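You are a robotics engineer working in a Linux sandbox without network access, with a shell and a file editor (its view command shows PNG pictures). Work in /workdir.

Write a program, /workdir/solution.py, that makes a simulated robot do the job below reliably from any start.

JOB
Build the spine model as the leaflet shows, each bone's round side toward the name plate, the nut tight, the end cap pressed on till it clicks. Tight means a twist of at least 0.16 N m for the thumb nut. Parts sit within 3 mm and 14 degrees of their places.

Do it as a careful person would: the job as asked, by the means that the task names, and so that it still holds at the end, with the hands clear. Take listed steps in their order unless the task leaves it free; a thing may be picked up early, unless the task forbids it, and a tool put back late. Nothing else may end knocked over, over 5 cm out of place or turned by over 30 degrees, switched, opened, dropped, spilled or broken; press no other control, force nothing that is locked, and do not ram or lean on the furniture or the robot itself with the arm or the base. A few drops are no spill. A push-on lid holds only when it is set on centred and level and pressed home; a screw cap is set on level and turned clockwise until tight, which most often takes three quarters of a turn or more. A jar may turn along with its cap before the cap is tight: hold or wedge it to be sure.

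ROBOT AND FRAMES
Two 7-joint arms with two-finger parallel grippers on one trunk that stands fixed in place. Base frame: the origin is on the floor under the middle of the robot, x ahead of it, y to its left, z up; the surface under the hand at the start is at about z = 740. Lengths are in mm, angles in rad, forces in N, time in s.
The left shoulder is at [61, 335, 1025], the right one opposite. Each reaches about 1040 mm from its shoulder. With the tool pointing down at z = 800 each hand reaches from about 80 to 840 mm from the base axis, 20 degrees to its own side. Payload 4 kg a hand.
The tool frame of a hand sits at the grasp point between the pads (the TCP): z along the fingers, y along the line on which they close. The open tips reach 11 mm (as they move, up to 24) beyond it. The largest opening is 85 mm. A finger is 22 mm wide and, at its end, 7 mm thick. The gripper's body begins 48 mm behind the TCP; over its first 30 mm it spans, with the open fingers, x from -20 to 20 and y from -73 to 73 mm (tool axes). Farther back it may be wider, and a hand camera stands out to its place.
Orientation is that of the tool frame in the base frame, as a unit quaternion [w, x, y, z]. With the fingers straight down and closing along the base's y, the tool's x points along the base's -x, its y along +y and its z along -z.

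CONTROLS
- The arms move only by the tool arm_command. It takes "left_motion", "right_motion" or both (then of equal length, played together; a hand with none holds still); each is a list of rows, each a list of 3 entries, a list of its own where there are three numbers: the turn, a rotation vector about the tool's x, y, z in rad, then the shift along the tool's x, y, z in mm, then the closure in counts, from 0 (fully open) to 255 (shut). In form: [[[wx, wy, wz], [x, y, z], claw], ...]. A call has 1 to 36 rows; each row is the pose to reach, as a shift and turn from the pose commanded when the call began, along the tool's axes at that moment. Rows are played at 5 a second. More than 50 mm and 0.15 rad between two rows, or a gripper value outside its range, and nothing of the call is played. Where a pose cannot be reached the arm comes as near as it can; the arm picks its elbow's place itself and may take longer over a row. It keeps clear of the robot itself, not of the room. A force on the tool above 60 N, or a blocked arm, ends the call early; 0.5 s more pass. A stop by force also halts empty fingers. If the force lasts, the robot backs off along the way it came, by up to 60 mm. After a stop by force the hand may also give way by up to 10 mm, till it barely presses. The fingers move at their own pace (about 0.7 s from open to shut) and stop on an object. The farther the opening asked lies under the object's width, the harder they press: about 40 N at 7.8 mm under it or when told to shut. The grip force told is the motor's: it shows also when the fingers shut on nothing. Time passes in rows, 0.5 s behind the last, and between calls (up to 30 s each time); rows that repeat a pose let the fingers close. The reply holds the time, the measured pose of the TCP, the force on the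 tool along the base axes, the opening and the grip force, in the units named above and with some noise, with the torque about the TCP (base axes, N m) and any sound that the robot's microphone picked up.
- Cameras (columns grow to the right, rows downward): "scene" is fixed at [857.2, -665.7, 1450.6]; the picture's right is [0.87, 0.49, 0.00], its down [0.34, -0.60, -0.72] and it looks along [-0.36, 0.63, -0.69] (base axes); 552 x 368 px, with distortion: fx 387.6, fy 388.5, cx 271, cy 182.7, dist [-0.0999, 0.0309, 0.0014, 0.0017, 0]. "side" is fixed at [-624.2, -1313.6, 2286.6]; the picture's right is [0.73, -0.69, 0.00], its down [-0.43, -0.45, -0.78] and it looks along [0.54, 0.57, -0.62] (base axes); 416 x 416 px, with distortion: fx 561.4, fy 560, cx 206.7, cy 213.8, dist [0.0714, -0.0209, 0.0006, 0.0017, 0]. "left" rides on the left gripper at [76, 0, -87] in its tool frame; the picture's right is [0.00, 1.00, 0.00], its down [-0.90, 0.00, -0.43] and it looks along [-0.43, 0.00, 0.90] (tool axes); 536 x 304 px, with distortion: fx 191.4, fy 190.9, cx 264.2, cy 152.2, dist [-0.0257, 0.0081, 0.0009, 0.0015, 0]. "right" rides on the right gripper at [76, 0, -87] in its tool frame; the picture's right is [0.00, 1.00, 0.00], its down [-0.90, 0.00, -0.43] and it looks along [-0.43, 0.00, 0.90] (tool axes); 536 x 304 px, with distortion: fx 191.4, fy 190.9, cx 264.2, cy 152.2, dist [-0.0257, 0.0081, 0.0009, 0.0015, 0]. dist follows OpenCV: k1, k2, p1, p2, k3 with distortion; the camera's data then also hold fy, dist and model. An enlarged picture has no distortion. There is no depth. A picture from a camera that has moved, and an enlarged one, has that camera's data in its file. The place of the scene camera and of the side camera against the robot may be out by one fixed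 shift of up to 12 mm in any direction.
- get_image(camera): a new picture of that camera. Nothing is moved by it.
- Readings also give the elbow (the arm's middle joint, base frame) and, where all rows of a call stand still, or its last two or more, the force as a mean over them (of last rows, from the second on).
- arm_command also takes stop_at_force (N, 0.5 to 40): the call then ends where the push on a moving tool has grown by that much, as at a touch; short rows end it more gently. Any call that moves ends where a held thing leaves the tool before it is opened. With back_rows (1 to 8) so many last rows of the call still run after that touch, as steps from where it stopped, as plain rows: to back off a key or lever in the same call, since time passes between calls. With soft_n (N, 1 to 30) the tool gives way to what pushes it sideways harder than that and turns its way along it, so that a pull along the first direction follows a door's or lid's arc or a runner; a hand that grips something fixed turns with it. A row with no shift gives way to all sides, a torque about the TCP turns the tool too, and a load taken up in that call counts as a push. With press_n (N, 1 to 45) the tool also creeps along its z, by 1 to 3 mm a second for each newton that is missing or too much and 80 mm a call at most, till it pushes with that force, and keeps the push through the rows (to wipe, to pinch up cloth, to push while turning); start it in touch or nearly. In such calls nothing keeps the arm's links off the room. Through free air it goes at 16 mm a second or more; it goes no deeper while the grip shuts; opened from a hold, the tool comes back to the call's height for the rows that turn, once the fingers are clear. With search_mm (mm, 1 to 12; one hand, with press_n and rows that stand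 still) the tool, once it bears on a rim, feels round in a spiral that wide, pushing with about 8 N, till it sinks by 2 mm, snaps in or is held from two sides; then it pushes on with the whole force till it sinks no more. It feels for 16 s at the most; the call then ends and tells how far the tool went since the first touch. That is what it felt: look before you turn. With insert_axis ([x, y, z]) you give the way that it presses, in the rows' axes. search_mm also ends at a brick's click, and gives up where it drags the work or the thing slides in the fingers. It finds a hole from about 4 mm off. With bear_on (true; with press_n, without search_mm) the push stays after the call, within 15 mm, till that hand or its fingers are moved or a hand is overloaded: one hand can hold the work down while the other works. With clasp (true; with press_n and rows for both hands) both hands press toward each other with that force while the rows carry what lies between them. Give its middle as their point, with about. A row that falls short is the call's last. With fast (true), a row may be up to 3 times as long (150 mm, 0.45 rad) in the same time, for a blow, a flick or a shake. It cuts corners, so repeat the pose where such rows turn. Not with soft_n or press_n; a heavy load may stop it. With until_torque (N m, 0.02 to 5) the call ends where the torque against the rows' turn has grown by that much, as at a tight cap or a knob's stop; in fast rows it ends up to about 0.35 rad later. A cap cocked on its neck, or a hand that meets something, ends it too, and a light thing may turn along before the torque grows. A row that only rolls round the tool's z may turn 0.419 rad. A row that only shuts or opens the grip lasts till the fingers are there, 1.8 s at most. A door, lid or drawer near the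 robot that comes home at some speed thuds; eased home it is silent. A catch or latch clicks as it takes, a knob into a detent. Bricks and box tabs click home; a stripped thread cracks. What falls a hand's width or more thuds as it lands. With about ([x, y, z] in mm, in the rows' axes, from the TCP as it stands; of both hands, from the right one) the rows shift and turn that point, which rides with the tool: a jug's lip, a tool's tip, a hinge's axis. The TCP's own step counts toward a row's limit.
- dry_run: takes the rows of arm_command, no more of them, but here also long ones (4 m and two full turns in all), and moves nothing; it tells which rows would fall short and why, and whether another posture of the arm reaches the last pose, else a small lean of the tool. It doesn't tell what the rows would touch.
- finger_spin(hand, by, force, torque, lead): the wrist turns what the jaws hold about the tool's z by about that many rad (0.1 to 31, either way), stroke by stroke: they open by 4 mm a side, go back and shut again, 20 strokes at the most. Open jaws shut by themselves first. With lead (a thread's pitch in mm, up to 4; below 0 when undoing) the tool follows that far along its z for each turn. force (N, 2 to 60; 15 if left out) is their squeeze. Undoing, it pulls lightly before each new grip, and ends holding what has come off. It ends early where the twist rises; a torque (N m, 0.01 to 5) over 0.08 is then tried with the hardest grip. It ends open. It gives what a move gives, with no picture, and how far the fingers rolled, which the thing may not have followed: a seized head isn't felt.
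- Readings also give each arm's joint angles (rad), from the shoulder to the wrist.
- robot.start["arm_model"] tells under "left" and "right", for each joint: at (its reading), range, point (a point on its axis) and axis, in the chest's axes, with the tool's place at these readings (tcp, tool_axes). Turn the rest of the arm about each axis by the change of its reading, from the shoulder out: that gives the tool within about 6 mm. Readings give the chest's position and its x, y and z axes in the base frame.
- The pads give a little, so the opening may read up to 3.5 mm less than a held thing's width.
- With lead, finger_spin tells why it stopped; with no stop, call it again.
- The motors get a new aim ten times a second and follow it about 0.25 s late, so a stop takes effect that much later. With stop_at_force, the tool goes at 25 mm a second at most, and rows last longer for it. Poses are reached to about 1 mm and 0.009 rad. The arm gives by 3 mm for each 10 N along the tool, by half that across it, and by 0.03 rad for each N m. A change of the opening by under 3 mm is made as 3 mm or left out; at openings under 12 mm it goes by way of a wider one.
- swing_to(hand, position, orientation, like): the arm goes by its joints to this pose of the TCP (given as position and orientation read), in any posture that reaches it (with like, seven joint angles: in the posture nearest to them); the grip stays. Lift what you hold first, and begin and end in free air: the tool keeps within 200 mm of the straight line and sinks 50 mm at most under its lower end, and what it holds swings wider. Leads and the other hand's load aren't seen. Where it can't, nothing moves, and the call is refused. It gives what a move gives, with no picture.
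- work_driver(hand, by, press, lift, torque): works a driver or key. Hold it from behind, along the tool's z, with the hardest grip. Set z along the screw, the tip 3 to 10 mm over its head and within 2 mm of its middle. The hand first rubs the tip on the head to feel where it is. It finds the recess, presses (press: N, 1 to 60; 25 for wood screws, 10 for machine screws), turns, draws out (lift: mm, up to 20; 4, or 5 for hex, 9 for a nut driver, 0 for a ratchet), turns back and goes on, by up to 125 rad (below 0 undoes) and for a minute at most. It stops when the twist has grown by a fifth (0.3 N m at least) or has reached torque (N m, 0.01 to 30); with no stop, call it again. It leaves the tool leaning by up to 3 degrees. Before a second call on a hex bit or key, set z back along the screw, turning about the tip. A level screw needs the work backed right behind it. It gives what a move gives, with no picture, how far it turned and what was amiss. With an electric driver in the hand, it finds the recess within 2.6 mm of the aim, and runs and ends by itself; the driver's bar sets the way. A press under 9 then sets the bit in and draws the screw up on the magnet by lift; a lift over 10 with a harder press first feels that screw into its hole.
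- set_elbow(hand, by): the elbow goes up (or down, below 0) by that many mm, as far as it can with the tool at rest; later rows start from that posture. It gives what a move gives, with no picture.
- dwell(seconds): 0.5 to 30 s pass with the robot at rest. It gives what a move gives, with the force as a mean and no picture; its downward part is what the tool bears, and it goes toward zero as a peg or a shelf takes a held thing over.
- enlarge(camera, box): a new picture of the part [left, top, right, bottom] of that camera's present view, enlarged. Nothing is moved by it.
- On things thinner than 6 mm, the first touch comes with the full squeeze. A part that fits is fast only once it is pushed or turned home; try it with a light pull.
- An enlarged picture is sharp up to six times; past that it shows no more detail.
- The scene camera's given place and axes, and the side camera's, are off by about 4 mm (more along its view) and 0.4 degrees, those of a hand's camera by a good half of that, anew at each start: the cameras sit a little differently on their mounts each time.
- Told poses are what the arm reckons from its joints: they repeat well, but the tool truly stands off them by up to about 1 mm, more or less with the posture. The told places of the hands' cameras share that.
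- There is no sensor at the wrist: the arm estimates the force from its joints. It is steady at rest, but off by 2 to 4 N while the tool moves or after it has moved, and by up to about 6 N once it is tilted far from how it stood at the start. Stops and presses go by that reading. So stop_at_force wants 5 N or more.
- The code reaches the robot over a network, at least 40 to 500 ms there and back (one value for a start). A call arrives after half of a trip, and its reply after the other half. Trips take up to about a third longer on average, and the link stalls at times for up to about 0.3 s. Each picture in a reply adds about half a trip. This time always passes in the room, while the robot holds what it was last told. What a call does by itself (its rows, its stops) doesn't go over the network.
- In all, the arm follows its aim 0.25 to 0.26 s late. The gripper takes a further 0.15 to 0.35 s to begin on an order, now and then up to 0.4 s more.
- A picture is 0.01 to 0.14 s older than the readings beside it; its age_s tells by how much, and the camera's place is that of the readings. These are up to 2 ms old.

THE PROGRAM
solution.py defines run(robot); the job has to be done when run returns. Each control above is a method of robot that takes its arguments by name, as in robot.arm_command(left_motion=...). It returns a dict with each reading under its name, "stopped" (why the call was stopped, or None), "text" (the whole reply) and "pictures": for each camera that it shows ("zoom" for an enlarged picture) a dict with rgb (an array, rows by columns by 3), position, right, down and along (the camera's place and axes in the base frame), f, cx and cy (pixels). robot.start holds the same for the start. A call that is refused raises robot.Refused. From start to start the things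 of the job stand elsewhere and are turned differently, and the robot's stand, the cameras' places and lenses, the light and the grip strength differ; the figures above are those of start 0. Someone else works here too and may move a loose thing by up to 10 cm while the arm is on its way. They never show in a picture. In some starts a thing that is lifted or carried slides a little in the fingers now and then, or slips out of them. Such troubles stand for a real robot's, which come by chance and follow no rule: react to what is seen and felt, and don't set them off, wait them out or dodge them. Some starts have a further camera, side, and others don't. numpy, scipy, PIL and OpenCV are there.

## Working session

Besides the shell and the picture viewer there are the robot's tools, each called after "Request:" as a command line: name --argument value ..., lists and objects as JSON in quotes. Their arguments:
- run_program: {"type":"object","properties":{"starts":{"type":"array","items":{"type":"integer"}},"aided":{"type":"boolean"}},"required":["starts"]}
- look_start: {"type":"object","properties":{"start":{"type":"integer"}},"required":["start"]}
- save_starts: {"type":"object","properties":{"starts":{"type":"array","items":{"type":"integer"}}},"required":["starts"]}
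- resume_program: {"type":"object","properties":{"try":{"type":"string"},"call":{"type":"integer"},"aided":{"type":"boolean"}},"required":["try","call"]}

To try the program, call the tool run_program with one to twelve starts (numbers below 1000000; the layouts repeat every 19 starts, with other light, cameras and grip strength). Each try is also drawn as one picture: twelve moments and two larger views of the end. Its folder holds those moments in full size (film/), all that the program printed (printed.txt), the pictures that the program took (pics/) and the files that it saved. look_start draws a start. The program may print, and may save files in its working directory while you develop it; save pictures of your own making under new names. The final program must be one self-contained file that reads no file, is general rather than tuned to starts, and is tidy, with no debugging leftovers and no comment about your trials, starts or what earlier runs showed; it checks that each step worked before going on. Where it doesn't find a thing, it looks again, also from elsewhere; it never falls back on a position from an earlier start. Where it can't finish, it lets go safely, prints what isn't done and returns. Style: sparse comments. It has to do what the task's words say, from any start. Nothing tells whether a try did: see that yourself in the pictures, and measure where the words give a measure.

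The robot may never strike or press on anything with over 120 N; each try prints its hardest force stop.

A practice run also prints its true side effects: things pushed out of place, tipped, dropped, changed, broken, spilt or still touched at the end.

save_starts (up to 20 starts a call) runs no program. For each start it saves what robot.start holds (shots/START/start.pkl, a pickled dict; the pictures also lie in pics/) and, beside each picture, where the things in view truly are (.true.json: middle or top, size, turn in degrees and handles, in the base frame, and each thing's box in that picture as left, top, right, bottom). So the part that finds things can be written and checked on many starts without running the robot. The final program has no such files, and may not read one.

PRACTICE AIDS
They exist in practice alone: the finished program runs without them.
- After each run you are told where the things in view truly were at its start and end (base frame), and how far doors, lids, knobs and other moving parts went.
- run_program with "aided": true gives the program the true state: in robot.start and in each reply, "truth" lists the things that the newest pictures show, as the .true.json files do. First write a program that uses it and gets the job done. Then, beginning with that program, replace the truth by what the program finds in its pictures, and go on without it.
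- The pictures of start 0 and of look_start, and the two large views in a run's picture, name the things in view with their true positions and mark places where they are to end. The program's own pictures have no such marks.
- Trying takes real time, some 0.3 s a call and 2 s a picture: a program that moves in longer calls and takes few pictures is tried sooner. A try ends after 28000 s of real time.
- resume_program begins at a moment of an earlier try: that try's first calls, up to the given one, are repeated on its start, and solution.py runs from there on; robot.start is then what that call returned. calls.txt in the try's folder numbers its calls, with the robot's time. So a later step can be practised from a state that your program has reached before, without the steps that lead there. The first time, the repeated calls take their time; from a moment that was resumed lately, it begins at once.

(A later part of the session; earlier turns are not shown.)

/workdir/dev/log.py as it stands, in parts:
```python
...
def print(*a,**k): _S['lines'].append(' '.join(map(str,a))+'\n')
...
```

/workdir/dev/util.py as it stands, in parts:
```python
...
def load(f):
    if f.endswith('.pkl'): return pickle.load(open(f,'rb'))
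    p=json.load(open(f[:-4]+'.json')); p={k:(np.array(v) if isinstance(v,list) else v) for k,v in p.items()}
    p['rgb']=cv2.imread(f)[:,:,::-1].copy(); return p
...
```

```bash
cd /workdir; cat src/b_see.py src/c_shapes.py
```

```text
# ---------------------------------------------------------------- seeing

OPPONENTS = np.array([[1 / 3, 1.5, 0], [1 / 3, -1.5, 1.5], [1 / 3, 0, -1.5]], np.float32)
RANDOM = np.random.default_rng(0)
Fit = namedtuple("Fit", "pose score snug")


def blurred(image, sigma):
    return cv2.GaussianBlur(image, (0, 0), sigma)


class Shot:
    """A picture with its camera, prepared for things at about that distance."""

    def __init__(self, picture, eye, distance):
        self.eye = eye
        self.axes = np.array([picture[k] for k in ("right", "down", "along")])
        self.f, self.centre = picture["f"], np.array([picture["cx"], picture["cy"]])
        self.scale = self.f / distance
        light = blurred(picture["rgb"].astype(np.float32), 0.8) + 20
        self.light, self.colours = light @ OPPONENTS, np.log(light) @ OPPONENTS
        down, right = np.gradient(blurred(self.colours, max(0.4, 0.3 * self.scale)) * self.scale, axis=(0, 1))
        tensor = np.stack([right ** 2 - down ** 2, 2 * right * down, right ** 2 + down ** 2], 2).sum(-1)
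        tensor = blurred(tensor, 0.8 * self.scale)
        self.grain = tensor[..., :2] / (tensor[..., 2:] + 0.04 ** 2)

    def sample(self, image, rays, smooth=False):
        """The image along rays from the eye, and whether they lie within it."""
        c = rays @ self.axes.T.astype(np.float32)
        uv = (self.centre + self.f * c[..., :2] / np.maximum(c[..., 2:], 1)).astype(np.float32)
        last = np.array(image.shape[1::-1]) - 1
        inside = ((uv >= 1) & (uv < last)).all(-1)
        if smooth:
            return cv2.remap(image, uv, None, cv2.INTER_LINEAR, borderMode=cv2.BORDER_REPLICATE), inside
        uv = (uv * inside[..., None] + 0.5).astype(int)
        return image[uv[..., 1], uv[..., 0]], inside

    def edges(self, shape, poses):
        """For each pose: rays to the shape's edges, the directions across them, and how well they show."""
        R = poses[:, :3, :3].astype(np.float32)
        rays = shape.points - (self.eye - poses[:, :3, 3]).astype(np.float32)[:, None] @ R
        across = np.cross(unit(rays), shape.tangents)
        shows = norm(across) * (np.minimum(*((rays * face).sum(-1) for face in shape.faces)) <= 0)
        across = unit(across)
        rays += across * (np.sign((across * shape.bulges).sum(-1)) * norm(shape.bulges))[..., None]
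        return rays @ R.transpose(0, 2, 1), across @ R.transpose(0, 2, 1), shows

    def outline_match(self, shape, poses):
        rays, across, shows = self.edges(shape, poses)
        grain, inside = self.sample(self.grain, rays)
        x, y = np.moveaxis(unit(across @ self.axes[:2].T), -1, 0)
        return ((grain[..., 0] * (x * x - y * y) + grain[..., 1] * 2 * x * y) * shows * inside).sum(1) / shows.sum(1)

    def colour_match(self, shape, poses):
        rays = shape.spots @ poses[:, :3, :3].transpose(0, 2, 1) + (poses[:, :3, 3] - self.eye)[:, None]
        colours, inside = self.sample(self.colours, rays)
        off = colours - shape.colours
        weights = 1 / shape.tolerances ** 2
        light = (off * weights).sum(1) / (weights.sum(0) + len(weights) * np.array([1.5, 6, 6]))
        return (np.exp(-0.5 * ((off - light[:, None]) ** 2 * weights).sum(-1)) * inside).mean(1)

    def offsets(self, shape, pose, reach):
        """How far across each expected edge the picture's edge lies."""
        rays, across, shows = (v[0] for v in self.edges(shape, pose[None]))
        steps = np.linspace(-reach, reach, 25)
        light, inside = self.sample(self.light, rays[:, None] + steps[:, None] * across[:, None], True)
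        slope = norm(np.gradient(light, steps, axis=1)) / light[:, :, :1].mean(1)
        peaks = (slope[:, 1:-1] >= slope[:, :-2]) & (slope[:, 1:-1] > slope[:, 2:])
        best = np.argmax(peaks * np.sqrt(slope[:, 1:-1]) * np.exp(-(steps[1:-1] / reach) ** 2), 1)
        row = np.arange(len(best))
        a, b, c = (slope[row, best + k] for k in range(3))
        offset = steps[best + 1] + np.clip(0.5 * (a - c) / np.minimum(a - 2 * b + c, -1e-6), -1, 1) * reach / 12
        weight = shows * inside.all(1) * peaks[row, best] * np.minimum(b / 0.12, 1)
        return rays + self.eye, across, offset, weight, shows

    def alone(self, shape, pose):
        """How clearly a small part stands out from all that is round it, up to 1."""
        if not shape.small:
            return 1.0
        ring = apply(pose, shape.middle) + circle(shape.balls[0, 3] + 3) @ self.axes[:2]
        own, around = (self.sample(self.colours, points - self.eye)[0] for points in (apply(pose, shape.spots), ring))
        return np.mean(norm((around - np.median(own, 0)) / [0.5, 0.2, 0.25]) > 1) ** 2

    def blobs(self, size, count, shape=None):
        """Rays, each one mm down, to patches of about that size that are dark, or coloured like the shape."""
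        image = -self.colours[..., 0]
        if shape:
            image = np.exp(-0.5 * norm((self.colours - shape.colours[0]) / shape.tolerances[0]) ** 2)
        contrast = blurred(image, 0.3 * size * self.scale) - blurred(image, 0.8 * size * self.scale)
        window = np.ones((int(size * self.scale) | 1,) * 2)
        v, u = np.nonzero((contrast == cv2.dilate(contrast, window)) & (contrast > 0.06))
        order = np.argsort(-contrast[v, u])[:count]
        rays = np.c_[(np.c_[u, v][order] - self.centre) / self.f, np.ones(len(order))] @ self.axes
        return (rays / -rays[:, 2:])[rays[:, 2] < -0.3]


def match(shots, shape, poses):
    """How well the shape in each of these poses explains the pictures, up to 1."""
    total = 0
    for shot in shots:
        colour = shot.colour_match(shape, poses) if len(shape.spots) else 1
        total = total + shot.outline_match(shape, poses) * (0.3 + 0.7 * colour)
    return total / len(shots)


def scattered(poses, spread):
    noise = RANDOM.normal(size=(len(poses), 6)) * spread
    poses = poses.copy()
    poses[:, :3, :3] = rot(noise[:, 3:]) @ poses[:, :3, :3]
    poses[:, :3, 3] += noise[:, :3]
    return poses


def settle(shots, shape, pose, prior, spread):
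    """Draws the pose onto the edges in the pictures; spread tells how loosely the prior holds it."""
    stiffness = (0.5 / np.maximum(spread, 1e-5)) ** 2
    finest = max(0.7, 2.0 / shots[0].scale)
    for reach in finest * np.array([2.5, 1.8, 1.3, 1, 1]):
        seen = [shot.offsets(shape, pose, reach) for shot in shots]
        points, across, offset, weight, shows = (np.concatenate(v) for v in zip(*seen))
        J = np.hstack([across, np.cross(points - pose[:3, 3], across)])
        home = np.r_[prior[:3, 3] - pose[:3, 3], rotvec(prior[:3, :3] @ pose[:3, :3].T)]
        step = np.zeros(6)
        for _ in range(5):
            w = weight / (1 + ((offset - J @ step) / (0.3 * reach)) ** 2)
            step = np.linalg.solve(J.T @ (J * w[:, None]) + np.diag(stiffness), J.T @ (w * offset) + stiffness * home)
        pose = frame(pose[:3, 3] + step[:3], rot(step[3:]) @ pose[:3, :3])
    return pose, w.sum() / shows.sum()


def fit(shots, shape, seeds, spread, tries=1500):
    """The pose near one of the seeds that fits the pictures best, and how well it does."""
    seeds, spread = np.reshape(seeds, (-1, 4, 4)), np.array(spread, float)
    poses, origin = seeds, np.arange(len(seeds))
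    for share, keep in ((1, 40), (0.5, 25), (0.3, 12), (0.15, 3)):
        picks = RANDOM.integers(len(poses), size=int(tries * max(share, 0.3)))
        poses, origin = np.vstack([poses, scattered(poses[picks], share * spread)]), np.r_[origin, origin[picks]]
        best = np.argsort(-match(shots, shape, poses))[:keep]
        poses, origin = poses[best], origin[best]
    pose, snug = max((settle(shots, shape, p, seeds[i], spread) for p, i in zip(poses, origin)), key=lambda r: r[1])
    return Fit(pose, match(shots, shape, pose[None])[0], snug)


# ---------------------------------------------------------------- shapes
# A part's frame sits on its top face in the middle of the hole, x away from the round side.
# An edge is a point, its tangent, how far the body bulges beside it, and the two faces that meet there.

ROD_LENGTH, THREAD_LENGTH, BASE_HEIGHT, BOARD_HEIGHT, RIM_HEIGHT = 273.0, 36.0, 14.0, 9.0, 11.0
# The middle between the pads, the approach, the width, how far the tips go below that middle,
# whether the hand may slant much, and how much worse than the best hold this is.
Hold = namedtuple("Hold", "middle azimuth width depth slants cost", defaults=[True, 0.0])
IVORY, SHADOW = (5.4, 0.05, 0.2), (4.0, 0.2, 0.35)


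def oval(a, b, power=2.3, corners=16):
    t = np.arange(corners) * 2 * np.pi / corners
    d = np.c_[np.cos(t), np.sin(t)]
    return np.sign(d) * np.abs(d) ** (2 / power) * [a, b]


def circle(radius):
    return oval(radius, radius, 2, 24 if radius > 4 else 12)


def oblong(a, b, x=0.0, y=0.0):
    return np.array([[a, b], [-a, b], [-a, -b], [a, -b]]) + [x, y]


def rim(corners, z, each=1, face=1, hole=False, rounding=0.0):
    """The edges round a level face that looks up (1) or down (-1), or round a hole in it."""
    edges = []
    for a, b in zip(corners, np.roll(corners, -1, 0)):
        along = np.r_[unit(b - a), 0]
        out = np.cross(along, UP)
        edges += [[[*(a + k * (b - a)), z] - rounding * out, along, rounding * out, face * UP, face * UP if hole else out]
                  for k in np.linspace(0, 1, each + 2)[1:-1]]
    return np.array(edges)


def peg(a, b, radii, count, round_end=True, face=0):
    """The outline of a round peg from a to b, or of the upper (1) or lower (-1) side of a blade."""
    a, b = np.array(a, float), np.array(b, float)
    along = unit(b - a)
    side = unit(np.cross(along, [0.01, 0.003, 1]))
    edges = [(a + k * (b - a), along, s * side * np.interp(k, [0, 1], radii))
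             for k in np.linspace(0, 1, count) for s in (1, -1)]
    if round_end:
        edges += [(b, side * np.cos(w) - along * np.sin(w), radii[1] * (along * np.cos(w) + side * np.sin(w)))
                  for w in (-0.8, 0, 0.8)]
    return np.array([[*e, -face * e[2], -face * e[2]] for e in edges])


def drum(radius, top, bottom):
    return np.vstack([rim(circle(radius), top), rim(circle(radius), bottom, face=-1),
                      peg([0, 0, top - 1.5], [0, 0, bottom + 1.5], (radius, radius), 4, False)])


def mirrored(edges):
    return np.vstack([edges, edges * [1, -1, 1]])


def paint(colour, tolerance, *spots):
    """Spots with their log brightness, red-green and green-blue."""
    return [[*spot, *colour, *tolerance] for spot in spots]


def ring_of(radius, z, count=4):
    return [(*p, z) for p in oval(radius, radius, 2, count)]


class Shape:
    """What a thing looks like, the room it takes and where it can be gripped.

    blocks: x, y, half length along x and y, rounding, top.
    turns: in how many ways it fits on the rod. leans: at which angles it may be found lying.
    """

    def __init__(self, name, edges, spots=(), height=0.0, blocks=((0,) * 6,), holds=(), turns=1, leans=(0,)):
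        self.name, self.height, self.blocks, self.holds = name, height, blocks, holds
        self.turns, self.leans = turns, np.radians(leans)
        self.points, self.tangents, self.bulges, *self.faces = np.vstack(edges).astype(np.float32).transpose(1, 0, 2)
        self.spots, self.colours, self.tolerances = np.array(spots, np.float32).reshape(-1, 3, 3).transpose(1, 0, 2)
        self.balls = np.array([[x + k * a, y + k * b, (top - height) / 2, np.hypot(r, (top + height) / 2)]
                               for x, y, a, b, r, top in blocks for k in ((-1, 0, 1) if a + b else (0,))])
        x, y, a, b, r, _ = np.transpose(blocks)
        front, back = (x - a - r).min(), (x + a + r).max()
        self.middle = np.array([(front + back) / 2, 0, -height / 2])
        self.radius = max((back - front) / 2, (b + r).max())
        self.small = self.radius < 20

    def lowest(self, pose):
        return min(apply(pose, [x + k * a, y + k * b, z])[2] - r * np.sin(lean_of(pose))
                   for x, y, a, b, r, top in self.blocks for z in (top, -self.height) for k in (1, -1))

    def resting(self, R):
        """Turned like this, with its middle over the origin and its lowest point at that height."""
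        return frame([*(-R @ self.middle)[:2], -self.lowest(frame(R=R))], R)

    def rests(self, lean):
        """Resting poses at this lean, turned all the way round."""
        return turns(24 if not self.small else 12 if 0 < lean < 3 else 1) @ self.resting(rot([0, lean, 0]))

    def prisms(self, pose):
        """The thing in this pose as upright obstacles."""
        tip, found = np.sin(lean_of(pose)), []
        for x, y, a, b, r, top in self.blocks:
            ends = apply(pose, [[x + k * a, y + k * b, z] for z in (top, -self.height) for k in (1, -1)])
            run = (ends[0] - ends[1])[:2] / 2
            found.append([*ends.mean(0)[:2], np.arctan2(run[1], run[0]), norm(run), 0,
                          r + tip * (top + self.height) / 2, ends[:, 2].max() + tip * r])
        return found


def vertebra(colour, tint, a, b, span):
    """a and b: half the body's depth and width; span: how far the side processes reach."""
    knob = np.array([a + 18.5, 0.52 * b + 4.4, 0.4])
    edges = [rim(oval(a, b), -1.3, 2), rim(oblong(4.3, 4.3), 0, 4, hole=True),
             mirrored(peg([a + 10.3, span - 20, -7.6], [a + 13.1, span - 2.7, -6.3], (4, 2.7), 6)),
             mirrored(peg(knob - [3, 1, 6], knob, (4.2, 4.2), 2)),
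             *(peg([a + 28, 0, z], [a + 41.8, 0, z], (3.9, 3.9), 4, face=f) for z, f in ((-10.8, 1), (-17, -1)))]
    spots = (paint(IVORY, (0.25, 0.1, 0.12), *ring_of(10, 0)) + paint(SHADOW, (0.7, 0.3, 0.3), (0, 0, 0))
             + paint(np.add(IVORY, tint), (0.4, 0.3, 0.3), (a + 35, 0, -12), (a + 41, 0, -12),
                     *((a + 12.5, s * (span - d), -6.5) for s in (1, -1) for d in (4, 8))))
    blocks = [(0, 0, 0, b - a + 1, a, 0), (a + 12, 0, 0, span - 4, 4.5, -3), (a + 12, 0, 0, 6, 13, -2),
              (knob[0], 0, 0, knob[1], 4.5, 5), (a + 32, 0, 10, 0, 4.5, -6)]
    holds = [Hold((0, 0, z), azimuth, 2 * b - 0.6, depth, azimuth == 0, cost)
             for z, depth, cost in ((-12, 11, 0), (-6, 5, 1.4)) for azimuth in (0, np.pi)]
    return Shape(f"{colour}-tipped vertebra", edges, spots, 25.0, blocks, holds)


def all_round(z, width, depth):
    return [Hold((0, 0, z), azimuth, width, depth) for azimuth in np.arange(24) * np.pi / 12]


SACRUM = Shape(
    "sacrum",
    [rim(oval(18.2, 25.5), -0.7, 2), rim(oblong(4.3, 4.3), 0, 4, hole=True),
     mirrored(peg([3.7, 29, -18], [3.8, 38, -14.4], (13.8, 13.4), 4)),
     mirrored(peg([22.2, 15.2, -7.9], [28.2, 17, -2.2], (4.4, 4.4), 3))],
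    paint(IVORY, (0.25, 0.1, 0.12), *ring_of(11, 0), (27, 16.5, -2), (27, -16.5, -2),
          *((4, y, -10) for y in (-44, -33, 33, 44))) + paint(SHADOW, (0.6, 0.3, 0.3), (0, 0, 0), (1, 1, 0)),
    59.5, [(0, 0, 0, 8, 18.5, 0), (4, 0, 0, 37, 15.5, -4), (26, 0, 0, 16.5, 7, 3)],
    [Hold((4, 35 * wing, -17), way * np.pi / 2, 29.6, 12, way != wing)
     for wing in (-1, 1) for way in (-1, 1)])
DISC = Shape(
    "disc", [rim(oval(17.0, 23.5), -4.3, 2, rounding=7), rim(oblong(4.3, 4.3), 0, 4, hole=True)],
    paint((5.3, -0.24, -0.12), (0.3, 0.13, 0.13), *ring_of(10, 0), (0, 17, 0), (0, -17, 0)),
    9.0, [(0, 0, 0, 7, 17.3, 0)],
    [Hold((0, 0, -4.5), k * np.pi / 6, 2 * (oval(17, 23.5) @ yawed(k * np.pi / 6)[:2, 1]).max(), 3.7,
          k % 3 == 0, 1.0 if k % 3 else 0.0) for k in range(12)], turns=2)
VERTEBRAE = [vertebra("red", (-0.55, 1.1, -0.05), 17.6, 25.7, 43.2),
             vertebra("yellow", (-0.3, 0.15, 1.1), 17.1, 24.6, 41.4),
             vertebra("green", (-0.55, -0.7, 0.5), 16.6, 23.5, 44.1),
             vertebra("blue", (-0.45, -0.45, -0.8), 16.1, 22.1, 39.6),
             vertebra("purple", (-0.45, 0.5, -1.05), 15.5, 20.5, 35.0)]
COLLAR = Shape(
    "steel collar", [drum(11, 0, -9), rim(circle(3.3), 0, hole=True)],
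    paint((5.2, 0.05, 0.05), (0.5, 0.15, 0.2), *ring_of(7.3, 0)),
    9.0, [(0, 0, 0, 0, 11, 0)], all_round(-4.5, 22, 3.7), turns=12, leans=(0, 45, 90))
NUT = Shape(
    "thumb nut", [drum(14.8, 0, -10), rim(circle(3), 0, hole=True), rim(circle(7.5), -13, face=-1, hole=True),
                  rim(circle(3), -13, face=-1, hole=True)],
    paint((4.8, 0.4, 1.4), (0.5, 0.25, 0.5), *ring_of(10.5, -2)),
    13.0, [(0, 0, 0, 0, 15, 0)], all_round(-5, 29.5, 6), turns=12, leans=(0, 45, 90, 135, 180))
CAP = Shape(
    "end cap", [drum(7, -3, -16), rim(circle(4.3), 0), rim(circle(2.9), -16, face=-1, hole=True)],
    paint((4.2, 0, 0), (0.45, 0.2, 0.2), (0, 0, -2), (0, 0, -13), *ring_of(4, -8)),
    16.0, [(0, 0, 0, 0, 7, 0)], all_round(-8, 14, 5), turns=12, leans=(0, 90, 180))
ORDER = [SACRUM, *(shape for bone in VERTEBRAE for shape in (DISC, bone)), DISC, COLLAR, NUT, CAP]

STAND = Shape(
    "stand", [rim(oblong(65, 75, 8), 0, 14), rim(oblong(16, 65, -38), 0, 8, hole=True)],
    paint((4.4, 0, -0.05), (0.4, 0.15, 0.15), *((x, y, 0) for x in (-10, 25, 62) for y in (-62, -25, 25, 62)))
    + paint((5.2, 0.2, 0.7), (0.4, 0.25, 0.4), *((-46, y, 0) for y in (-58, -46, 46, 58))),
    BASE_HEIGHT, [(8, 0, 65, 75, 0, 0)])
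BOARD = Shape("board", [mirrored(rim(oblong(150, 5.2, 0, 365), RIM_HEIGHT, 12, hole=True)),
                        *(peg([x, -350, 0], [x, 350, 0], (0, 0), 25, False) for x in (-150, 150))])
LEAFLET = Shape(
    "leaflet", [peg([0, -212, 2], [0, 212, 2], (0, 0), 30, False),
                mirrored(peg([4, 212, 3], [44, 212, 72], (0, 0), 10, False))],
    paint((5.45, 0, 0), (0.2, 0.12, 0.15), *((x, y, 1.7 * x) for x in (14, 22) for y in (-50, -5, 60, 110, 195))))
PADS = Shape("finger pads", [mirrored(np.vstack([
    *(peg([11, y, -24], [11, y, 6], (0, 0), 8, False) for y in (44.1, 49.2)),
    peg([-11, 42.55, -24], [-11, 42.55, 6], (0, 0), 6, False), peg([-6, 42.55, 11.5], [6, 42.55, 11.5], (0, 0), 6, False),
    peg([11, 45, 8.2], [11, 48.5, 8.2], (0, 0), 4, False), peg([11, 45, -26], [11, 48.5, -26], (0, 0), 4, False)]))])


def rod_shape(bare):
    """The upper end of the rod, of which that length is bare; its frame is on the tip."""
    thread = min(bare, THREAD_LENGTH)
    edges = [rim(circle(2.2), 0), peg([0, 0, -2], [0, 0, 2 - thread], (2.9, 2.9), int(thread / 2), False)]
    if bare > THREAD_LENGTH + 15:
        edges += [peg([*p, -THREAD_LENGTH - 4], [*p, -min(bare, 80)], (0, 0), 3, False) for p in oblong(4, 4)]
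    return Shape("rod", edges)
```

```bash
cd /workdir; cat src/e_plan.py src/f_scene.py src/g_grip.py
```

```text
# ---------------------------------------------------------------- planning

LEAST_ROOM, TRAVEL_ROOM = 0.5, 15.0


def free_room(centres, radii, prisms):
    """The gap of every sphere; the arm's links and the hand's body are given extra room."""
    radii = radii + np.where(radii > 44, 12.0, np.where(radii > 15, 3.0, 0.0))
    return np.concatenate([gaps(centres[i:i + 200], radii, prisms) for i in range(0, len(centres), 200)])


def hand_room(poses, hand, prisms):
    return free_room(hand[:, :3] @ poses[:, :3, :3].transpose(0, 2, 1) + poses[:, None, :3, 3], hand[:, 3], prisms)


class Planner:
    """Finds postures and ways that keep clear of the room, the parts and the other arm."""

    def __init__(self, arms):
        self.arms = arms
        self.whim = 0.0  # chance added to the costs, so that a step that failed is done in another way

    def other(self, arm):
        return self.arms[1 - self.arms.index(arm)]

    def clearance(self, arm, q, prisms, hand):
        centres, radii = arm.spheres(q, hand)
        others, other_radii = self.other(arm).spheres(self.other(arm).resting, hand_spheres(OPEN))
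        big, wide = radii > 15, other_radii > 11
        between_arms = norm(centres[:, big, None] - others[0, wide]) - radii[big, None] - other_radii[wide]
        tool = centres[:, :len(hand)]
        column = np.clip(tool, [*arm.points[0, :2], 0], arm.points[0] + 140 * UP)
        own = norm(tool - column) - hand[:, 3] - 75
        return np.minimum.reduce([free_room(centres, radii, prisms).min(1), between_arms.min((1, 2)) - 45, own.min(1)])

    def reach(self, arm, ways, prisms, hands, start=None):
        """For ways of equally many poses, with the hand as given for each: their costs and first postures."""
        ways = np.asarray(ways)
        costs, starts = np.full(len(ways), np.inf), np.zeros((len(ways), 7))
        index, tightness = np.arange(len(ways)), np.zeros(len(ways))
        for k, hand in reversed(list(enumerate(hands))):
            room = hand_room(ways[index, k], hand, prisms)
            tightness[index] = np.maximum(tightness[index], (1 - room / np.where(hand[:, 3] > 10, 10, 3)).max(1))
            index = index[room.min(1) > LEAST_ROOM]
            if not len(index):
                return costs, starts
        which, first = arm.postures(ways[index, 0])
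        index, q, slack = index[which], first, arm.slack(first)
        for k, hand in enumerate(hands):
            if len(q):
                q, reached = arm.solve(ways[index, k], q, 5)
                clear = reached & (self.clearance(arm, q, prisms, hand[hand[:, 3] > 15]) > LEAST_ROOM)
                slack = np.where(clear, np.minimum(slack, arm.slack(q)), -1)
                index, first, q, slack = (v[slack > 0] for v in (index, first, q, slack))
        if len(q):
            travel = np.abs(first - (arm.joints if start is None else start))
            elbow = arm.chain(first)[2][:, 3, 2]
            cost = (0.5 * travel.max(1) + 0.1 * travel.sum(1) + 4 * np.maximum(0, 0.25 - slack)
                    + np.maximum(0, 1250 - elbow) / 200 + 1.5 * tightness[index]
                    + RANDOM.uniform(0, self.whim, len(q)))
            for i in np.argsort(-cost):
                costs[index[i]], starts[index[i]] = cost[i], first[i]
        return costs, starts

    def route(self, arm, goal, prisms, level):
        """Postures to pass on the way to the goal, if need be with the load kept level.

        The way may be narrow only near its two ends.
        """
        ends, hand = np.array([arm.joints, goal]), arm.hand
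        places, (first, last), _, _ = arm.chain(ends)
        up = first[2]
        if level and last[2] @ up < 0.97:
            return None
        end_rooms = self.clearance(arm, ends, prisms, hand) - 1.5

        def passable(a, b):
            q = np.linspace(a, b, int(norm(b - a) / 0.025) + 3)
            p, R, _, _ = arm.chain(q)
            if level and (R[:, 2] @ up).min() < 0.95:
                return False
            needed = np.minimum(TRAVEL_ROOM, (end_rooms + 0.12 * norm(p[:, None] - places)).min(1))
            return all((self.clearance(arm, q[k], prisms, hand) >= needed[k]).all()
                       for k in (slice(len(q) // 8, None, len(q) // 4 + 1), slice(None)))

        if passable(*ends):
            return [goal]
        trees = [[[ends[0]]], [[goal]]]
        for attempt in range(600):
            side = attempt % 2
            path = trees[side][RANDOM.integers(len(trees[side])) if attempt > 8 else 0]
            if attempt % 4 < 2:
                p, R, _, _ = arm.chain(path[-1])
                lift = RANDOM.uniform([-120, -120, 0], [60, 120, 1180 - min(p[0, 2], 1100)]) * RANDOM.uniform(0.2, 1)
                via = arm.solve(frame(p[0] + lift, R[0]), path[-1][None], 8)[0][0]
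            else:
                via = path[-1] + RANDOM.uniform() * (ends[1 - side] - path[-1])
                via += RANDOM.normal(size=7) * RANDOM.uniform(0.1, 0.3 + attempt / 600)
                if level:
                    p, R, _, _ = arm.chain(via)
                    via = arm.solve(frame(p[0], levelled(R[0], up)), via[None], 6)[0][0]
            if arm.slack(via) < 0 or not passable(path[-1], via):
                continue
            trees[side].append(path + [via])
            for rest in sorted(trees[1 - side], key=lambda r: 0.3 * len(r) + norm(r[-1] - via))[:3]:
                if passable(via, rest[-1]):
                    whole = path + [via] + rest[::-1]
                    return self.shortened(whole[::-1] if side else whole, passable)
        return None

    @staticmethod
    def shortened(path, passable):
        kept, at = [], 0
        while at < len(path) - 1:
            at = next((k for k in range(len(path) - 1, at + 1, -1) if passable(path[at], path[k])), at + 1)
            kept.append(path[at])
        return kept

    def travel(self, arm, goal, T, prisms):
        """Swings to the pose T in the posture goal, in legs short enough to be foreseen."""
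        route = (len(arm.load) and self.route(arm, goal, prisms, True)) or self.route(arm, goal, prisms, False)
        if not route:
            raise Trouble(f"there is no clear way for the {arm.name} arm")
        legs, last = [], arm.joints
        for via in route:
            legs += list(np.linspace(last, via, int(np.abs(via - last).max()) + 2)[1:])
            last = via
        for q in legs[:-1]:
            arm.swing(q)
        arm.swing(goal, T)


# ---------------------------------------------------------------- the workplace

SURE = 0.35


class Thing:
    def __init__(self, shape, pose):
        self.shape, self.pose, self.failures = shape, pose, 0

    @property
    def middle(self):
        return apply(self.pose, self.shape.middle)


class Scene:
    """Where the stand, the board and the parts are."""

    def __init__(self):
        self.stand = self.board = self.leaflet = None
        self.loose, self.stack, self.mirages = [], [], []

    @property
    def tip(self):
        return shifted(self.stand, ROD_LENGTH * UP)

    @property
    def stack_height(self):
        return sum(shape.height for shape in self.stack)

    def seat(self, shape):
        """Where the part comes to rest when it is put on the rod next."""
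        height = {NUT: ROD_LENGTH - 5.5, CAP: ROD_LENGTH + 8.3}.get(shape, self.stack_height + shape.height)
        return shifted(self.stand, height * UP)

    def drop(self, shape):
        """How far the part goes down from where it meets the rod's tip."""
        return self.tip[2, 3] + shape.height - self.seat(shape)[2, 3]

    def floors(self):
        rims = [prism(self.board @ frame([0, y, 0]), (150, 5.5), self.board[2, 3] + RIM_HEIGHT)
                for y in (-365, 365)]
        return [prism(frame(), (3000, 3000), TABLE_Z), prism(self.board, (150, 370), self.board[2, 3]), *rims,
                prism(self.stand @ frame([8, 0, 0]), (65, 75), self.stand[2, 3])]

    def level(self, points, radius=0.0):
        """The highest ground within the radius of each point; within is all round if it is below zero."""
        points = np.atleast_2d(points) * [1, 1, 0] - 1000 * UP
        return np.max([np.where(gaps(points, radius, [floor]) < 0, floor[-1], 0) for floor in self.floors()], 0)

    def prisms(self, without=None):
        """All obstacles: the post, the walls to the left and behind, the leaning leaflet, and the work."""
        found = [prism(frame(), (0, 0), 2500, 50)]
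        if self.board is None:
            return found + [prism(frame([750, 0, 0]), (500, 900), 1050), prism(frame([1500, 0, 0]), (500, 900), 2500),
                            prism(frame([0, 1075, 0]), (2000, 500), 2500)]
        found += [prism(self.leaflet @ frame([200 + x, 0, 0]), (200, 220), TABLE_Z + z)
                  for x, z in ((-1, 24), (14, 50), (29, 85), (49, 130), (75, 190), (110, 280))]
        found += [prism(self.board @ frame([880, 0, 0]), (500, 2000), 2500),
                  prism(self.board @ frame([0, 1210, 0]), (2000, 500), 2500), prism(self.stand, (4, 4), self.tip[2, 3])]
        heights = np.cumsum([shape.height for shape in self.stack])
        things = [Thing(shape, shifted(self.stand, z * UP)) for shape, z in zip(self.stack, heights)] + self.loose
        return found + self.floors() + [p for t in things if t is not without for p in t.shape.prisms(t.pose)]

    def find_stand(self, shots, near):
        z, found = TABLE_Z + BOARD_HEIGHT + BASE_HEIGHT, []
        for shot in shots:
            seeds = [frame(shot.eye + ray * (shot.eye[2] - z)) @ turn @ frame([-25, 0, 0])
                     for ray in shot.blobs(90, 3) for turn in turns(24)]
            if seeds:
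                rough = fit([shot], STAND, seeds, [18, 18, 0, 0, 0, 0.12], 5000)
                found.append(fit([shot], STAND, rough.pose, [4, 4, 0, 0, 0, 0.04]) if rough.score > 0.1 else rough)
        best = max(found, key=lambda f: f.score, default=None)
        if best is None or best.score < SURE:
            raise Trouble("the stand is not to be seen")
        self.stand = fit(near, STAND, best.pose, [3, 3, 0, 0, 0, 0.03], 500).pose
        if self.board is None:
            board = fit(shots, BOARD, self.stand @ frame([58, 0, -BASE_HEIGHT]), [30, 30, 0, 0, 0, 0.02]).pose
            self.board = fit(near, BOARD, board, [3, 3, 0, 0, 0, 0.005], 500).pose
            seeds = [self.board @ frame([190, y, -BOARD_HEIGHT]) for y in range(-100, 401, 50)]
            self.leaflet = fit(shots[:1], LEAFLET, seeds, [18, 25, 0, 0, 0, 0.06], 6000).pose

    def sightings(self, shot, shapes):
        holes = shot.blobs(8, 25)
        for shape in shapes:
            rays = shot.blobs(1.6 * shape.radius, 5, shape) if shape.small else holes
            ground = self.level(shot.eye + rays * (shot.eye[2] - TABLE_Z - shape.height - 5))
            rests = np.vstack([shape.rests(lean) for lean in shape.leans])
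            marks = rests[:, :3] @ [*(shape.middle * shape.small), 1]
            seeds = np.tile(rests, (len(rays), 1, 1, 1))
            seeds[..., :2, 3] += (shot.eye + rays[:, None] * (shot.eye[2] - ground[:, None] - marks[:, 2])[..., None]
                                  - marks)[..., :2]
            seeds[..., 2, 3] += ground[:, None]
            if not len(seeds):
                continue
            scores = match([shot], shape, seeds.reshape(-1, 4, 4)).reshape(len(rays), -1)
            for i in np.argsort(-scores.max(1))[:2 if shape.radius > 30 else 8]:
                if shape.small or scores[i].max() > 0.12:
                    found = fit([shot], shape, seeds[i, np.argsort(-scores[i])[:8]], [2, 2, 1, 0.1, 0.1, 0.1], 400)
                    yield found.score * shot.alone(shape, found.pose), Thing(shape, found.pose)

    def find_parts(self, shots):
        """Replaces what is known of the loose parts by what the pictures show."""
        wanted = ORDER[len(self.stack):]
        seen = [s for shot in shots for s in self.sightings(shot, dict.fromkeys(wanted)) if s[0] > 0.25]
        fixtures = self.floors()[2:]

        def rank(sighting):
            score, thing = sighting
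            doubts = sum(m.shape is thing.shape and norm(m.middle - thing.middle) < 15 for m in self.mirages)
            doubts += gaps(thing.middle - 100 * UP, 4, fixtures) < 0
            return 0.3 * doubts - score - 0.3 * (thing.shape.radius > 30)

        self.loose = []
        for _, thing in sorted(seen, key=rank):
            taken = [prism(self.stand, (0, 0), 2000, 20), prism(self.leaflet @ frame([200, 0, 0]), (200, 212), 2000),
                     *(p for other in self.loose for p in other.shape.prisms(shifted(other.pose, 100 * UP)))]
            if thing.shape in wanted and gaps(thing.middle, 3, taken) > 0:
                wanted.remove(thing.shape)
                self.loose.append(thing)

    def measure(self, thing, shots):
        """Takes the part's pose from near pictures. Tells whether they show it."""
        shape, seeds = thing.shape, [thing.pose]
        for rests in map(shape.rests, shape.leans if shape.small else ()):
            rests[:, :3, 3] = thing.middle - rests[:, :3, :3] @ shape.middle
            seeds.append(rests)
        best = max((fit(shots, shape, poses, [4, 4, 2.5, 0.15, 0.15, 0.12], 3000) for poses in seeds),
                   key=lambda found: found.snug + found.score)
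        middle = apply(best.pose, shape.middle)
        low, high = (self.level(middle, reach)[0] for reach in (-shape.radius, shape.radius))
        ground = self.level(best.pose[:3, 3], 6)[0]
        if lean_of(best.pose) < 0.35 and shape.lowest(best.pose) < ground + 8:
            flat = shifted(shape.resting(levelled(best.pose)), [*middle[:2], ground])
            firm = fit(shots, shape, flat, [1.5, 1.5, 0, 0, 0, 0.04])
            if firm.snug > best.snug - 0.06 or lean_of(best.pose) < (0.12 if low == high else 0.06):
                best = firm
        rivals = [match(shots, other, best.pose[None])[0] for other in VERTEBRAE if shape in VERTEBRAE]
        if best.score * max(shot.alone(shape, best.pose) for shot in shots) < SURE or best.score < max(rivals, default=0):
            return False
        thing.pose = shifted(best.pose, max(0, low - shape.lowest(best.pose)) * UP)
        return True

    def free_spots(self, thing):
        """Level places with room for the part, roomy and near ones first."""
        spots = np.array([[x, y, 0.0] for x in np.arange(330, 720, 30) for y in np.arange(-480, 481, 30)])
        spots = np.vstack([spots + self.board[1, 3] * np.array([0, 1, 0]), thing.middle])
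        spots[:, 2] = self.level(spots, thing.shape.radius + 8)
        flat = spots[:, 2] == self.level(spots, -thing.shape.radius - 8)
        others = [p for p in self.prisms(thing) if p[-1] > self.board[2, 3] + 12 or p[5] > 0]
        room = gaps(spots - 100 * UP, thing.shape.radius, others)
        cost = norm((spots - thing.middle)[:, :2]) + 0.7 * np.abs(spots[:, 0] - 520) - 3 * np.minimum(room, 70)
        chosen = []
        for i in np.argsort(cost):
            if flat[i] and room[i] > 12 and all(norm(spots[i] - spot) > 70 for spot in chosen):
                chosen.append(spots[i])
        return chosen


# ---------------------------------------------------------------- grips
# A grip is the tool's pose in the part's frame. The rod has to pass the hand, so most grips are slanted.

Grip = namedtuple("Grip", "tool width cost")
Plan = namedtuple("Plan", "cost arm thing grip posture aside")
PITCHES = np.radians([-15, 0, 15, 30, 45, 52, 58])
PLAY, SQUEEZE = 10.0, 8.0


def grips(shape, pose):
    found = []
    up = UP if lean_of(pose) < 0.9 else pose[2, :3]
    for hold in shape.holds:
        across = yawed(hold.azimuth)[:, 1]
        askew = abs(pose[2, :3] @ across)
        if askew > 0.5:
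            continue
        ahead = unit(np.cross(across, up))
        for pitch in PITCHES if hold.slants else PITCHES[:3]:
            R = np.array([ahead, across, np.cross(ahead, across)]).T @ slant(0, pitch)
            for share in (1, 0.6):
                depth, sin = share * hold.depth, abs(np.sin(pitch))
                from_edge = min(11, depth / (2 * sin + 1e-6))
                from_tip = (depth - from_edge * sin) / np.cos(pitch)
                tcp = hold.middle + R @ [np.sign(pitch) * (11 - from_edge), 0, from_tip - tip_reach(hold.width)]
                cost = abs(pitch - 0.3) + 2 * askew + 3 * (1 - share) + hold.cost
                found.append(Grip(frame(tcp, R), hold.width, cost))
    return found


def above(T):
    """The pose from which the fingers come down beside the part."""
    across = T[:3, 1]
    return shifted(T, 60 * unit(UP - across[2] * across))


def ahead_of(T):
    return unit((T[:3, 0] + T[:3, 2]) * [1, 1, 0])


def picking_way(T):
    return [above(T), T, T]


def picking_hands(width):
    return [hand_spheres(w) for w in (width + PLAY, width + PLAY, width)]


def threading_way(T, drop, radius):
    """Two places to look at the rod from, the way down along it to T, and the way off."""
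    over, ahead = shifted(T, (drop + 12) * UP), ahead_of(T)
    views = [shifted(over, side * np.cross(UP, ahead) - (radius + 25) * ahead) for side in (50, -50)]
    return [*views, over, shifted(T, drop / 2 * UP), T, T, T @ frame([0, 0, -55])]


def threading_hands(width):
    return [hand_spheres(width)] * 5 + [hand_spheres(width + PLAY)] * 2


class Chooser:
    """Chooses the hand and the grip for a part, and where to lay it if it has to be taken anew."""

    def __init__(self, planner, scene):
        self.planner, self.scene = planner, scene

    def threading(self, arm, thing, grip, start=None):
        """The cost, the way and the first posture for putting a part that is held so on the rod."""
        shape, seat, drop = thing.shape, self.scene.seat(thing.shape), self.scene.drop(thing.shape)
        ways = [threading_way(seat @ turn @ grip.tool, drop, shape.radius) for turn in turns(shape.turns)]
        costs, postures = self.planner.reach(arm, ways, self.scene.prisms(thing), threading_hands(grip.width), start)
        best = np.argmin(costs)
        return costs[best] + 3 * max(0, -ways[best][0][2, 0]), ways[best], postures[best]

    def viewing(self, plan):
        """Two places near the grip to look at the part from, the first posture and the opening."""
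        T, prisms = plan.thing.pose @ plan.grip.tool, self.scene.prisms(plan.thing)
        across, ahead, here = T[:3, 1], ahead_of(T), np.zeros(3)
        pairs = [(28 * across, -28 * across), (50 * across, here), (-50 * across, here),
                 (-45 * ahead, here), (45 * ahead, here), (here, here)]
        ways = [[shifted(above(T), d) for d in pair] + picking_way(T) for pair in pairs]
        options = []
        for extra, width in ((0, OPEN), (0.7, plan.grip.width + PLAY)):
            hands = [hand_spheres(width)] * 2 + picking_hands(plan.grip.width)
            costs, postures = self.planner.reach(plan.arm, ways, prisms, hands)
            costs += extra + np.array([0, 0.6, 0.6, 0.9, 0.9, 4])
            options += [(cost, way[:2], posture, width) for cost, way, posture in zip(costs, ways, postures)]
        return min(options, key=lambda option: option[0])[1:]

    def pickings(self, thing, pose, offered, arms):
        """Plans for taking the part from this pose with one of these grips, the best first."""
        plans, prisms = [], self.scene.prisms(thing)
        for width in {grip.width for grip in offered}:
            alike = [grip for grip in offered if grip.width == width]
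            ways = [picking_way(pose @ grip.tool) for grip in alike]
            for arm in arms:
                costs, postures = self.planner.reach(arm, ways, prisms, picking_hands(width))
                plans += [Plan(cost + grip.cost, arm, thing, grip, posture, None)
                          for cost, grip, posture in zip(costs, alike, postures) if np.isfinite(cost)]
        return sorted(plans, key=lambda plan: plan.cost)

    def direct(self, thing, pose, arms):
        """The best plan that takes the part from this pose straight to the rod, if there is one."""
        seat, prisms, best = self.scene.seat(thing.shape), self.scene.prisms(thing), None

        def passes_rod(grip):
            poses = seat @ turns(min(thing.shape.turns, 4)) @ grip.tool
            return grip.tool[2, 2] < -0.4 and hand_room(poses, hand_spheres(grip.width), prisms).min(1).max() > LEAST_ROOM

        plans = self.pickings(thing, pose, list(filter(passes_rod, grips(thing.shape, pose))), arms)
        for tried, plan in enumerate(plans[:40]):
            if best and (tried > 8 or plan.cost + 0.8 > best.cost):
                break
            cost = plan.cost + 0.5 * self.threading(plan.arm, thing, plan.grip, plan.posture)[0]
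            if cost < (best.cost if best else np.inf):
                best = plan._replace(cost=cost)
        return best

    def laying(self, arm, thing, grip, poses):
        """The costs and first postures for laying the part down in these poses."""
        ways = [picking_way(pose @ grip.tool) for pose in poses]
        return self.planner.reach(arm, ways, self.scene.prisms(thing), picking_hands(grip.width))

    def laying_place(self, arm, thing, grip, wished):
        """The wished pose or, failing that, any other in which the part can be laid down, and the posture."""
        leans = (0, np.pi / 2, np.pi) if lean_of(thing.pose) > 1 else (0,)
        choices = [[frame(spot) @ turn @ thing.shape.resting(rot([0, lean, 0])) for turn in turns(12)]
                   for lean in leans for spot in self.scene.free_spots(thing)[:8]]
        for poses in choices if wished is None else [[wished]] + choices:
            costs, postures = self.laying(arm, thing, grip, poses)
            if np.isfinite(costs.min()):
                return poses[np.argmin(costs)], postures[np.argmin(costs)]
        raise Trouble(f"there is no place to lay the {thing.shape.name} down")

    def by_regrip(self, thing, arms):
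        """A plan that lays the part down where and how it is easier to take."""
        shape = thing.shape
        plans = self.pickings(thing, thing.pose, grips(shape, thing.pose), arms)
        spots = self.scene.free_spots(thing)[:8]
        for lean in (0, np.pi / 2) if lean_of(thing.pose) > 1 else (0,):
            for spot in spots if plans else []:
                poses = [frame(spot) @ turn @ shape.resting(rot([0, lean, 0])) for turn in turns(12)]
                options = []
                for plan in plans[:6] + plans[6::len(plans) // 10 + 1]:
                    costs, postures = self.laying(plan.arm, thing, plan.grip, poses)
                    costs += 0.4 * np.abs(postures - plan.posture).max(1)
                    options += [(plan.cost + cost, k, plan) for k, cost in enumerate(costs) if np.isfinite(cost)]
                tested = set()
                for cost, k, plan in sorted(options, key=lambda option: option[0]):
                    if k not in tested and self.direct(thing, poses[k], self.planner.arms):
                        return plan._replace(cost=cost, aside=poses[k])
                    tested.add(k)
        return None

    def only_to_look(self, thing, arms):
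        """A plan with a grip in the air, which brings a hand near enough for a good look."""
        poses = [frame(thing.middle + 40 * UP, slant(k * np.pi / 4, pitch)) for k in range(8) for pitch in (0.3, 0.7)]
        plans = self.pickings(thing, thing.pose, [Grip(inv(thing.pose) @ T, 50.0, 0) for T in poses], arms)
        return plans[0] if plans else None

    def choose(self, things, arms, roughly=False):
        ways = [lambda thing, arms: self.direct(thing, thing.pose, arms), self.by_regrip] + [self.only_to_look] * roughly
        for make in ways:
            plans = list(filter(None, (make(thing, arms) for thing in things)))
            if plans:
                return min(plans, key=lambda plan: plan.cost + plan.thing.failures + lean_of(plan.thing.pose))
        raise Trouble(f"no hand can take the {things[0].shape.name} from where it lies")
```

```bash
cd /workdir; grep -n "finger_spin" runs/026_start51/calls.txt | cut -c1-400; cat dev/log.py; python3 - <<'E'
import pickle
s=pickle.load(open('shots/0/start.pkl','rb'))
print(s['arm_model']['right']['range'])
E
grep -n -i "spin" runs/026_start*/log.txt | cut -c1-500 | head -30
```

```text
504:504 944.3 s finger_spin
506:506 1005.7 s finger_spin
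508:508 1075.9 s finger_spin


# ---- development log
import pickle as _pk, time as _time, os as _os, traceback as _tb
_LOG={'calls':[],'shots':[],'fits':[],'events':[]}; _S={'lines':[]}
_print=print
def print(*a,**k): _S['lines'].append(' '.join(map(str,a))+'\n')
def _say(*a):
    print(f"[{_S['job'].link.now['t']:.0f}|{_S['n']}]",*a,flush=True)
def _r(v,k=1): return '('+' '.join(f'{x+0:g}' for x in np.round(np.asarray(v,float).ravel(),k))+')'
class _Robot:
    def __init__(s,r): s._r=r; s.start=r.start; s.Refused=r.Refused
    def __getattr__(s,name):
        def call(**k):
            _S['n']+=1
            try: out=getattr(s._r,name)(**k)
            except s.Refused as e:
                n=_S['job'].link.now; _LOG['events'].append(('refused',name,k,{x:n[x] for x in n if 'joint' in x},str(e))); raise
            if name=='swing_to':
                n=_S['job'].link.now; _LOG['events'].append(('swung',name,k,{x:n[x] for x in n if 'joint' in x},out[k['hand']+'_joint angles'],out['t']-n['t']))
            _S['reply']=out
            if name!='enlarge': _LOG['calls'].append((_S['n'],name,{a:(np.array([[*r[0],*r[1],r[2]] for r in b[-1:]],np.float32) if 'motion' in a else b) for a,b in k.items()},{a:b for a,b in out.items() if a not in('pictures','text','truth','arm_model')}))
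            if name!='enlarge':
                if out.get('stopped') and 'as much as was asked' not in out['stopped']: _say('STOP',name,out['stopped'][:150])
                if out.get('heard'): _say('HEARD',out['heard'])
                if name=='finger_spin': _say('spin',out.get('fingers rolled'),out[k['hand']+'_position'])
            return out
        return call
_shot_init=Shot.__init__
def _init(s,picture,eye,distance):
    _shot_init(s,picture,eye,distance); s.id=len(_LOG['shots'])
    _LOG['shots'].append(dict(n=_S['n'],pic={k:v for k,v in picture.items() if k!='rgb'},eye=eye,dist=distance,truth=_S['reply'].get('truth')))
Shot.__init__=_init
_fit=fit
def fit(shots,shape,seeds,spread,tries=1500):
    r=_fit(shots,shape,seeds,spread,tries); who=__import__('sys')._getframe(1).f_code.co_name
    if who not in('sightings',):
        s0=np.reshape(seeds,(-1,4,4))[0]
        _LOG['fits'].append(dict(who=who,shots=[s.id for s in shots],shape=shape.name,seeds=np.array(seeds) if np.size(seeds)<200 else s0,spread=spread,pose=r.pose,score=r.score,snug=r.snug,stack=len(_S['job'].scene.stack)))
        if who!='find_stand' or shape is not STAND: _say(f"  {who[:9]} {shape.name[:6]} {r.score:.2f}/{r.snug:.2f} d",_r((r.pose-s0)[:3,3]),_r(np.degrees(rotvec(r.pose[:3,:3]@s0[:3,:3].T)),0),'#',shots[0].id)
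    return r
def _wrap(cls,name,before=None,after=None):
    f=getattr(cls,name)
    def g(s,*a,**k):
        if before: before(s,*a)
        r=f(s,*a,**k)
        if after: after(s,r,*a)
        return r
    setattr(cls,name,g)
def _pick(s,p): _say('PICK',p.thing.shape.name,p.arm.name,'pitch',round(np.degrees(np.arccos(-p.grip.tool[2,2]))),'w',round(p.grip.width,1),'at',_r(p.thing.middle),'lean',round(np.degrees(lean_of(p.thing.pose))),'ASIDE' if p.aside is not None else '')
_wrap(Job,'pick',_pick,lambda s,r,p:_say('  held',p.arm.width,p.arm.read('gripper_force')))
_wrap(Job,'lower',None,lambda s,r,arm,seated,drop,*a:_say('  lowered',r,_r((arm.pose-seated)[:3,3]),'F',_r(arm.read('contact_force')),'w',arm.width,'rod',_r(s.scene.stand[:2,3])))
_wrap(Job,'survey',None,lambda s,r:_say('SURVEY #%d stand'%len(_LOG['shots']),_r(s.scene.stand[:3,3]),_r(np.degrees(yaw_of(s.scene.stand))),' '.join(t.shape.name[:3]+_r(t.middle[:2],0)+('L%d'%np.degrees(lean_of(t.pose)))*int(lean_of(t.pose)>.5) for t in s.scene.loose)))
def _feel(s,r,T,*a):
    if r: _say('  touch',_r((s.pose-T)[:3,3]),_r(s.read('contact_force')))
_wrap(Arm,'feel',None,_feel)
def _move(s,r,T,*a):
    if not r and s.aim is not T: _say('SHORT',_r((s.pose-T)[:3,3]),_r(rotvec(s.pose[:3,:3]@T[:3,:3].T),3),'F',_r(s.read('contact_force')),'q',_r(s.joints,2))
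_wrap(Arm,'move',None,_move)
_wrap(Arm,'press',None,lambda s,r,f:_say('pressed',f,_r(s.pose[:3,3]),_r(s.read('contact_force'))))
_ji=Job.__init__
def _jinit(s,robot): _S['job']=s; _ji(s,robot)
Job.__init__=_jinit
_run=run
def run(robot):
    _S['n']=0; t0=_time.process_time(); _LOG['truth']=robot.start.get('truth')
    try: _run(_Robot(robot))
    except Exception: print(_tb.format_exc()); _print(_tb.format_exc()[-600:])
    finally:
        _LOG['end']=_S['reply'].get('truth'); _pk.dump(_LOG,open('log.pk','wb')); open('log.txt','w').write(''.join(_S['lines']))
        _print('calls',_S['n'],'cpu',round(_time.process_time()-t0),'troubles',sum('Trouble' in l for l in _S['lines']),'|',_S['lines'][-1][:200])
[[-3.05433, 3.05433], [-2.19911, 2.19911], [-3.05433, 3.05433], [0.03491, 2.53073], [-3.05433, 3.05433], [-2.04204, 2.04204], [-3.05433, 3.05433]]
runs/026_start38/log.txt:208:[1138|654] spin 12.566 [551.9, 17.7, 1032.6]
runs/026_start38/log.txt:209:[1201|656] spin 12.566 [552.1, 17.2, 1031.3]
runs/026_start38/log.txt:210:[1262|658] STOP finger_spin the twist at the wrist rose to the torque asked for
runs/026_start38/log.txt:211:[1262|658] spin 12.235 [551.8, 17.3, 1031.7]
runs/026_start38/log.txt:232:The spine model is built.
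runs/026_start39/log.txt:186:[825|513] spin 12.566 [551.6, -82.5, 1032.0]
runs/026_start39/log.txt:187:[877|515] spin 12.566 [551.6, -82.4, 1031.2]
runs/026_start39/log.txt:188:[938|517] spin 12.566 [551.4, -82.6, 1031.6]
runs/026_start39/log.txt:189:[999|519] STOP finger_spin the twist at the wrist rose to the torque asked for
runs/026_start39/log.txt:190:[999|519] spin 0.035 [552.6, -82.6, 1033.4]
runs/026_start39/log.txt:215:The spine model is built.
runs/026_start40/log.txt:201:[936|561] spin 12.566 [551.9, -82.7, 1031.2]
runs/026_start40/log.txt:202:[987|563] spin 12.566 [552.1, -82.6, 1031.3]
runs/026_start40/log.txt:203:[1048|565] STOP finger_spin the twist at the wrist rose to the torque asked for
runs/026_start40/log.txt:204:[1048|565] spin 12.078 [552.3, -82.9, 1031.0]
runs/026_start40/log.txt:230:The spine model is built.
runs/026_start46/log.txt:203:[950|575] spin 12.566 [552.2, 16.7, 1033.4]
runs/026_start46/log.txt:204:[1011|577] spin 12.566 [552.0, 16.9, 1033.4]
runs/026_start46/log.txt:205:[1071|579] spin 12.566 [552.5, 16.5, 1031.6]
runs/026_start46/log.txt:206:[1133|581] STOP finger_spin the twist at the wrist rose to the torque asked for
runs/026_start46/log.txt:207:[1133|581] spin 0.035 [552.1, 17.5, 1033.4]
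runs/026_start46/log.txt:242:The spine model is built.
runs/026_start47/log.txt:239:[908|606] spin 12.566 [551.8, -32.0, 1031.1]
runs/026_start47/log.txt:240:[960|608] spin 12.566 [551.4, -31.7, 1031.4]
runs/026_start47/log.txt:241:[1019|610] spin 12.566 [551.6, -31.9, 1032.4]
runs/026_start47/log.txt:242:[1079|612] STOP finger_spin the twist at the wrist rose to the torque asked for
runs/026_start47/log.txt:243:[1079|612] spin 0.035 [551.8, -32.2, 1033.0]
runs/026_start47/log.txt:286:The spine model is built.
runs/026_start51/log.txt:178:[893|508] spin 12.566 [552.1, -132.4, 1030.8]
runs/026_start51/log.txt:179:[945|510] spin 12.566 [552.3, -132.3, 1031.0]
```

```bash
cd /workdir; cat > solution.py <<'E'
import numpy as np
def run(robot):
    s=robot.start; h='left' if abs(s['left_position'][0]-552)<5 else 'right'
    def mv(a,claw,n=3,**k):
        m=max(1,int(np.ceil(abs(a)/.1)))
        rows=[[[0,0,a*(i+1)/m],[0,0,0],claw] for i in range(m)]
        return robot.arm_command(**{h+'_motion':rows+rows[-1:]*n},**k)
    def row(r):
        t=[r[h+'_wrist_torque'][2]]+[robot.dwell(seconds=.5)[h+'_wrist_torque'][2] for i in range(5)]
        return (round(r[h+'_joint angles'][6],3),round(float(np.mean(t)),2))
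    mv(0,100,4); print('open',row(mv(-1.0,100)))
    r=mv(0,255,8); print('shut',row(r),r[h+'_grip_width'],r[h+'_gripper_force'])
    print('tighten',[row(mv(.02,255)) for i in range(8)])
    print('undo',[row(mv(-.03,255)) for i in range(14)])
    print('tighten',[row(mv(.04,255)) for i in range(12)])
    print('open',row(mv(0,0,6)))
E
```

```text
(no output)
```

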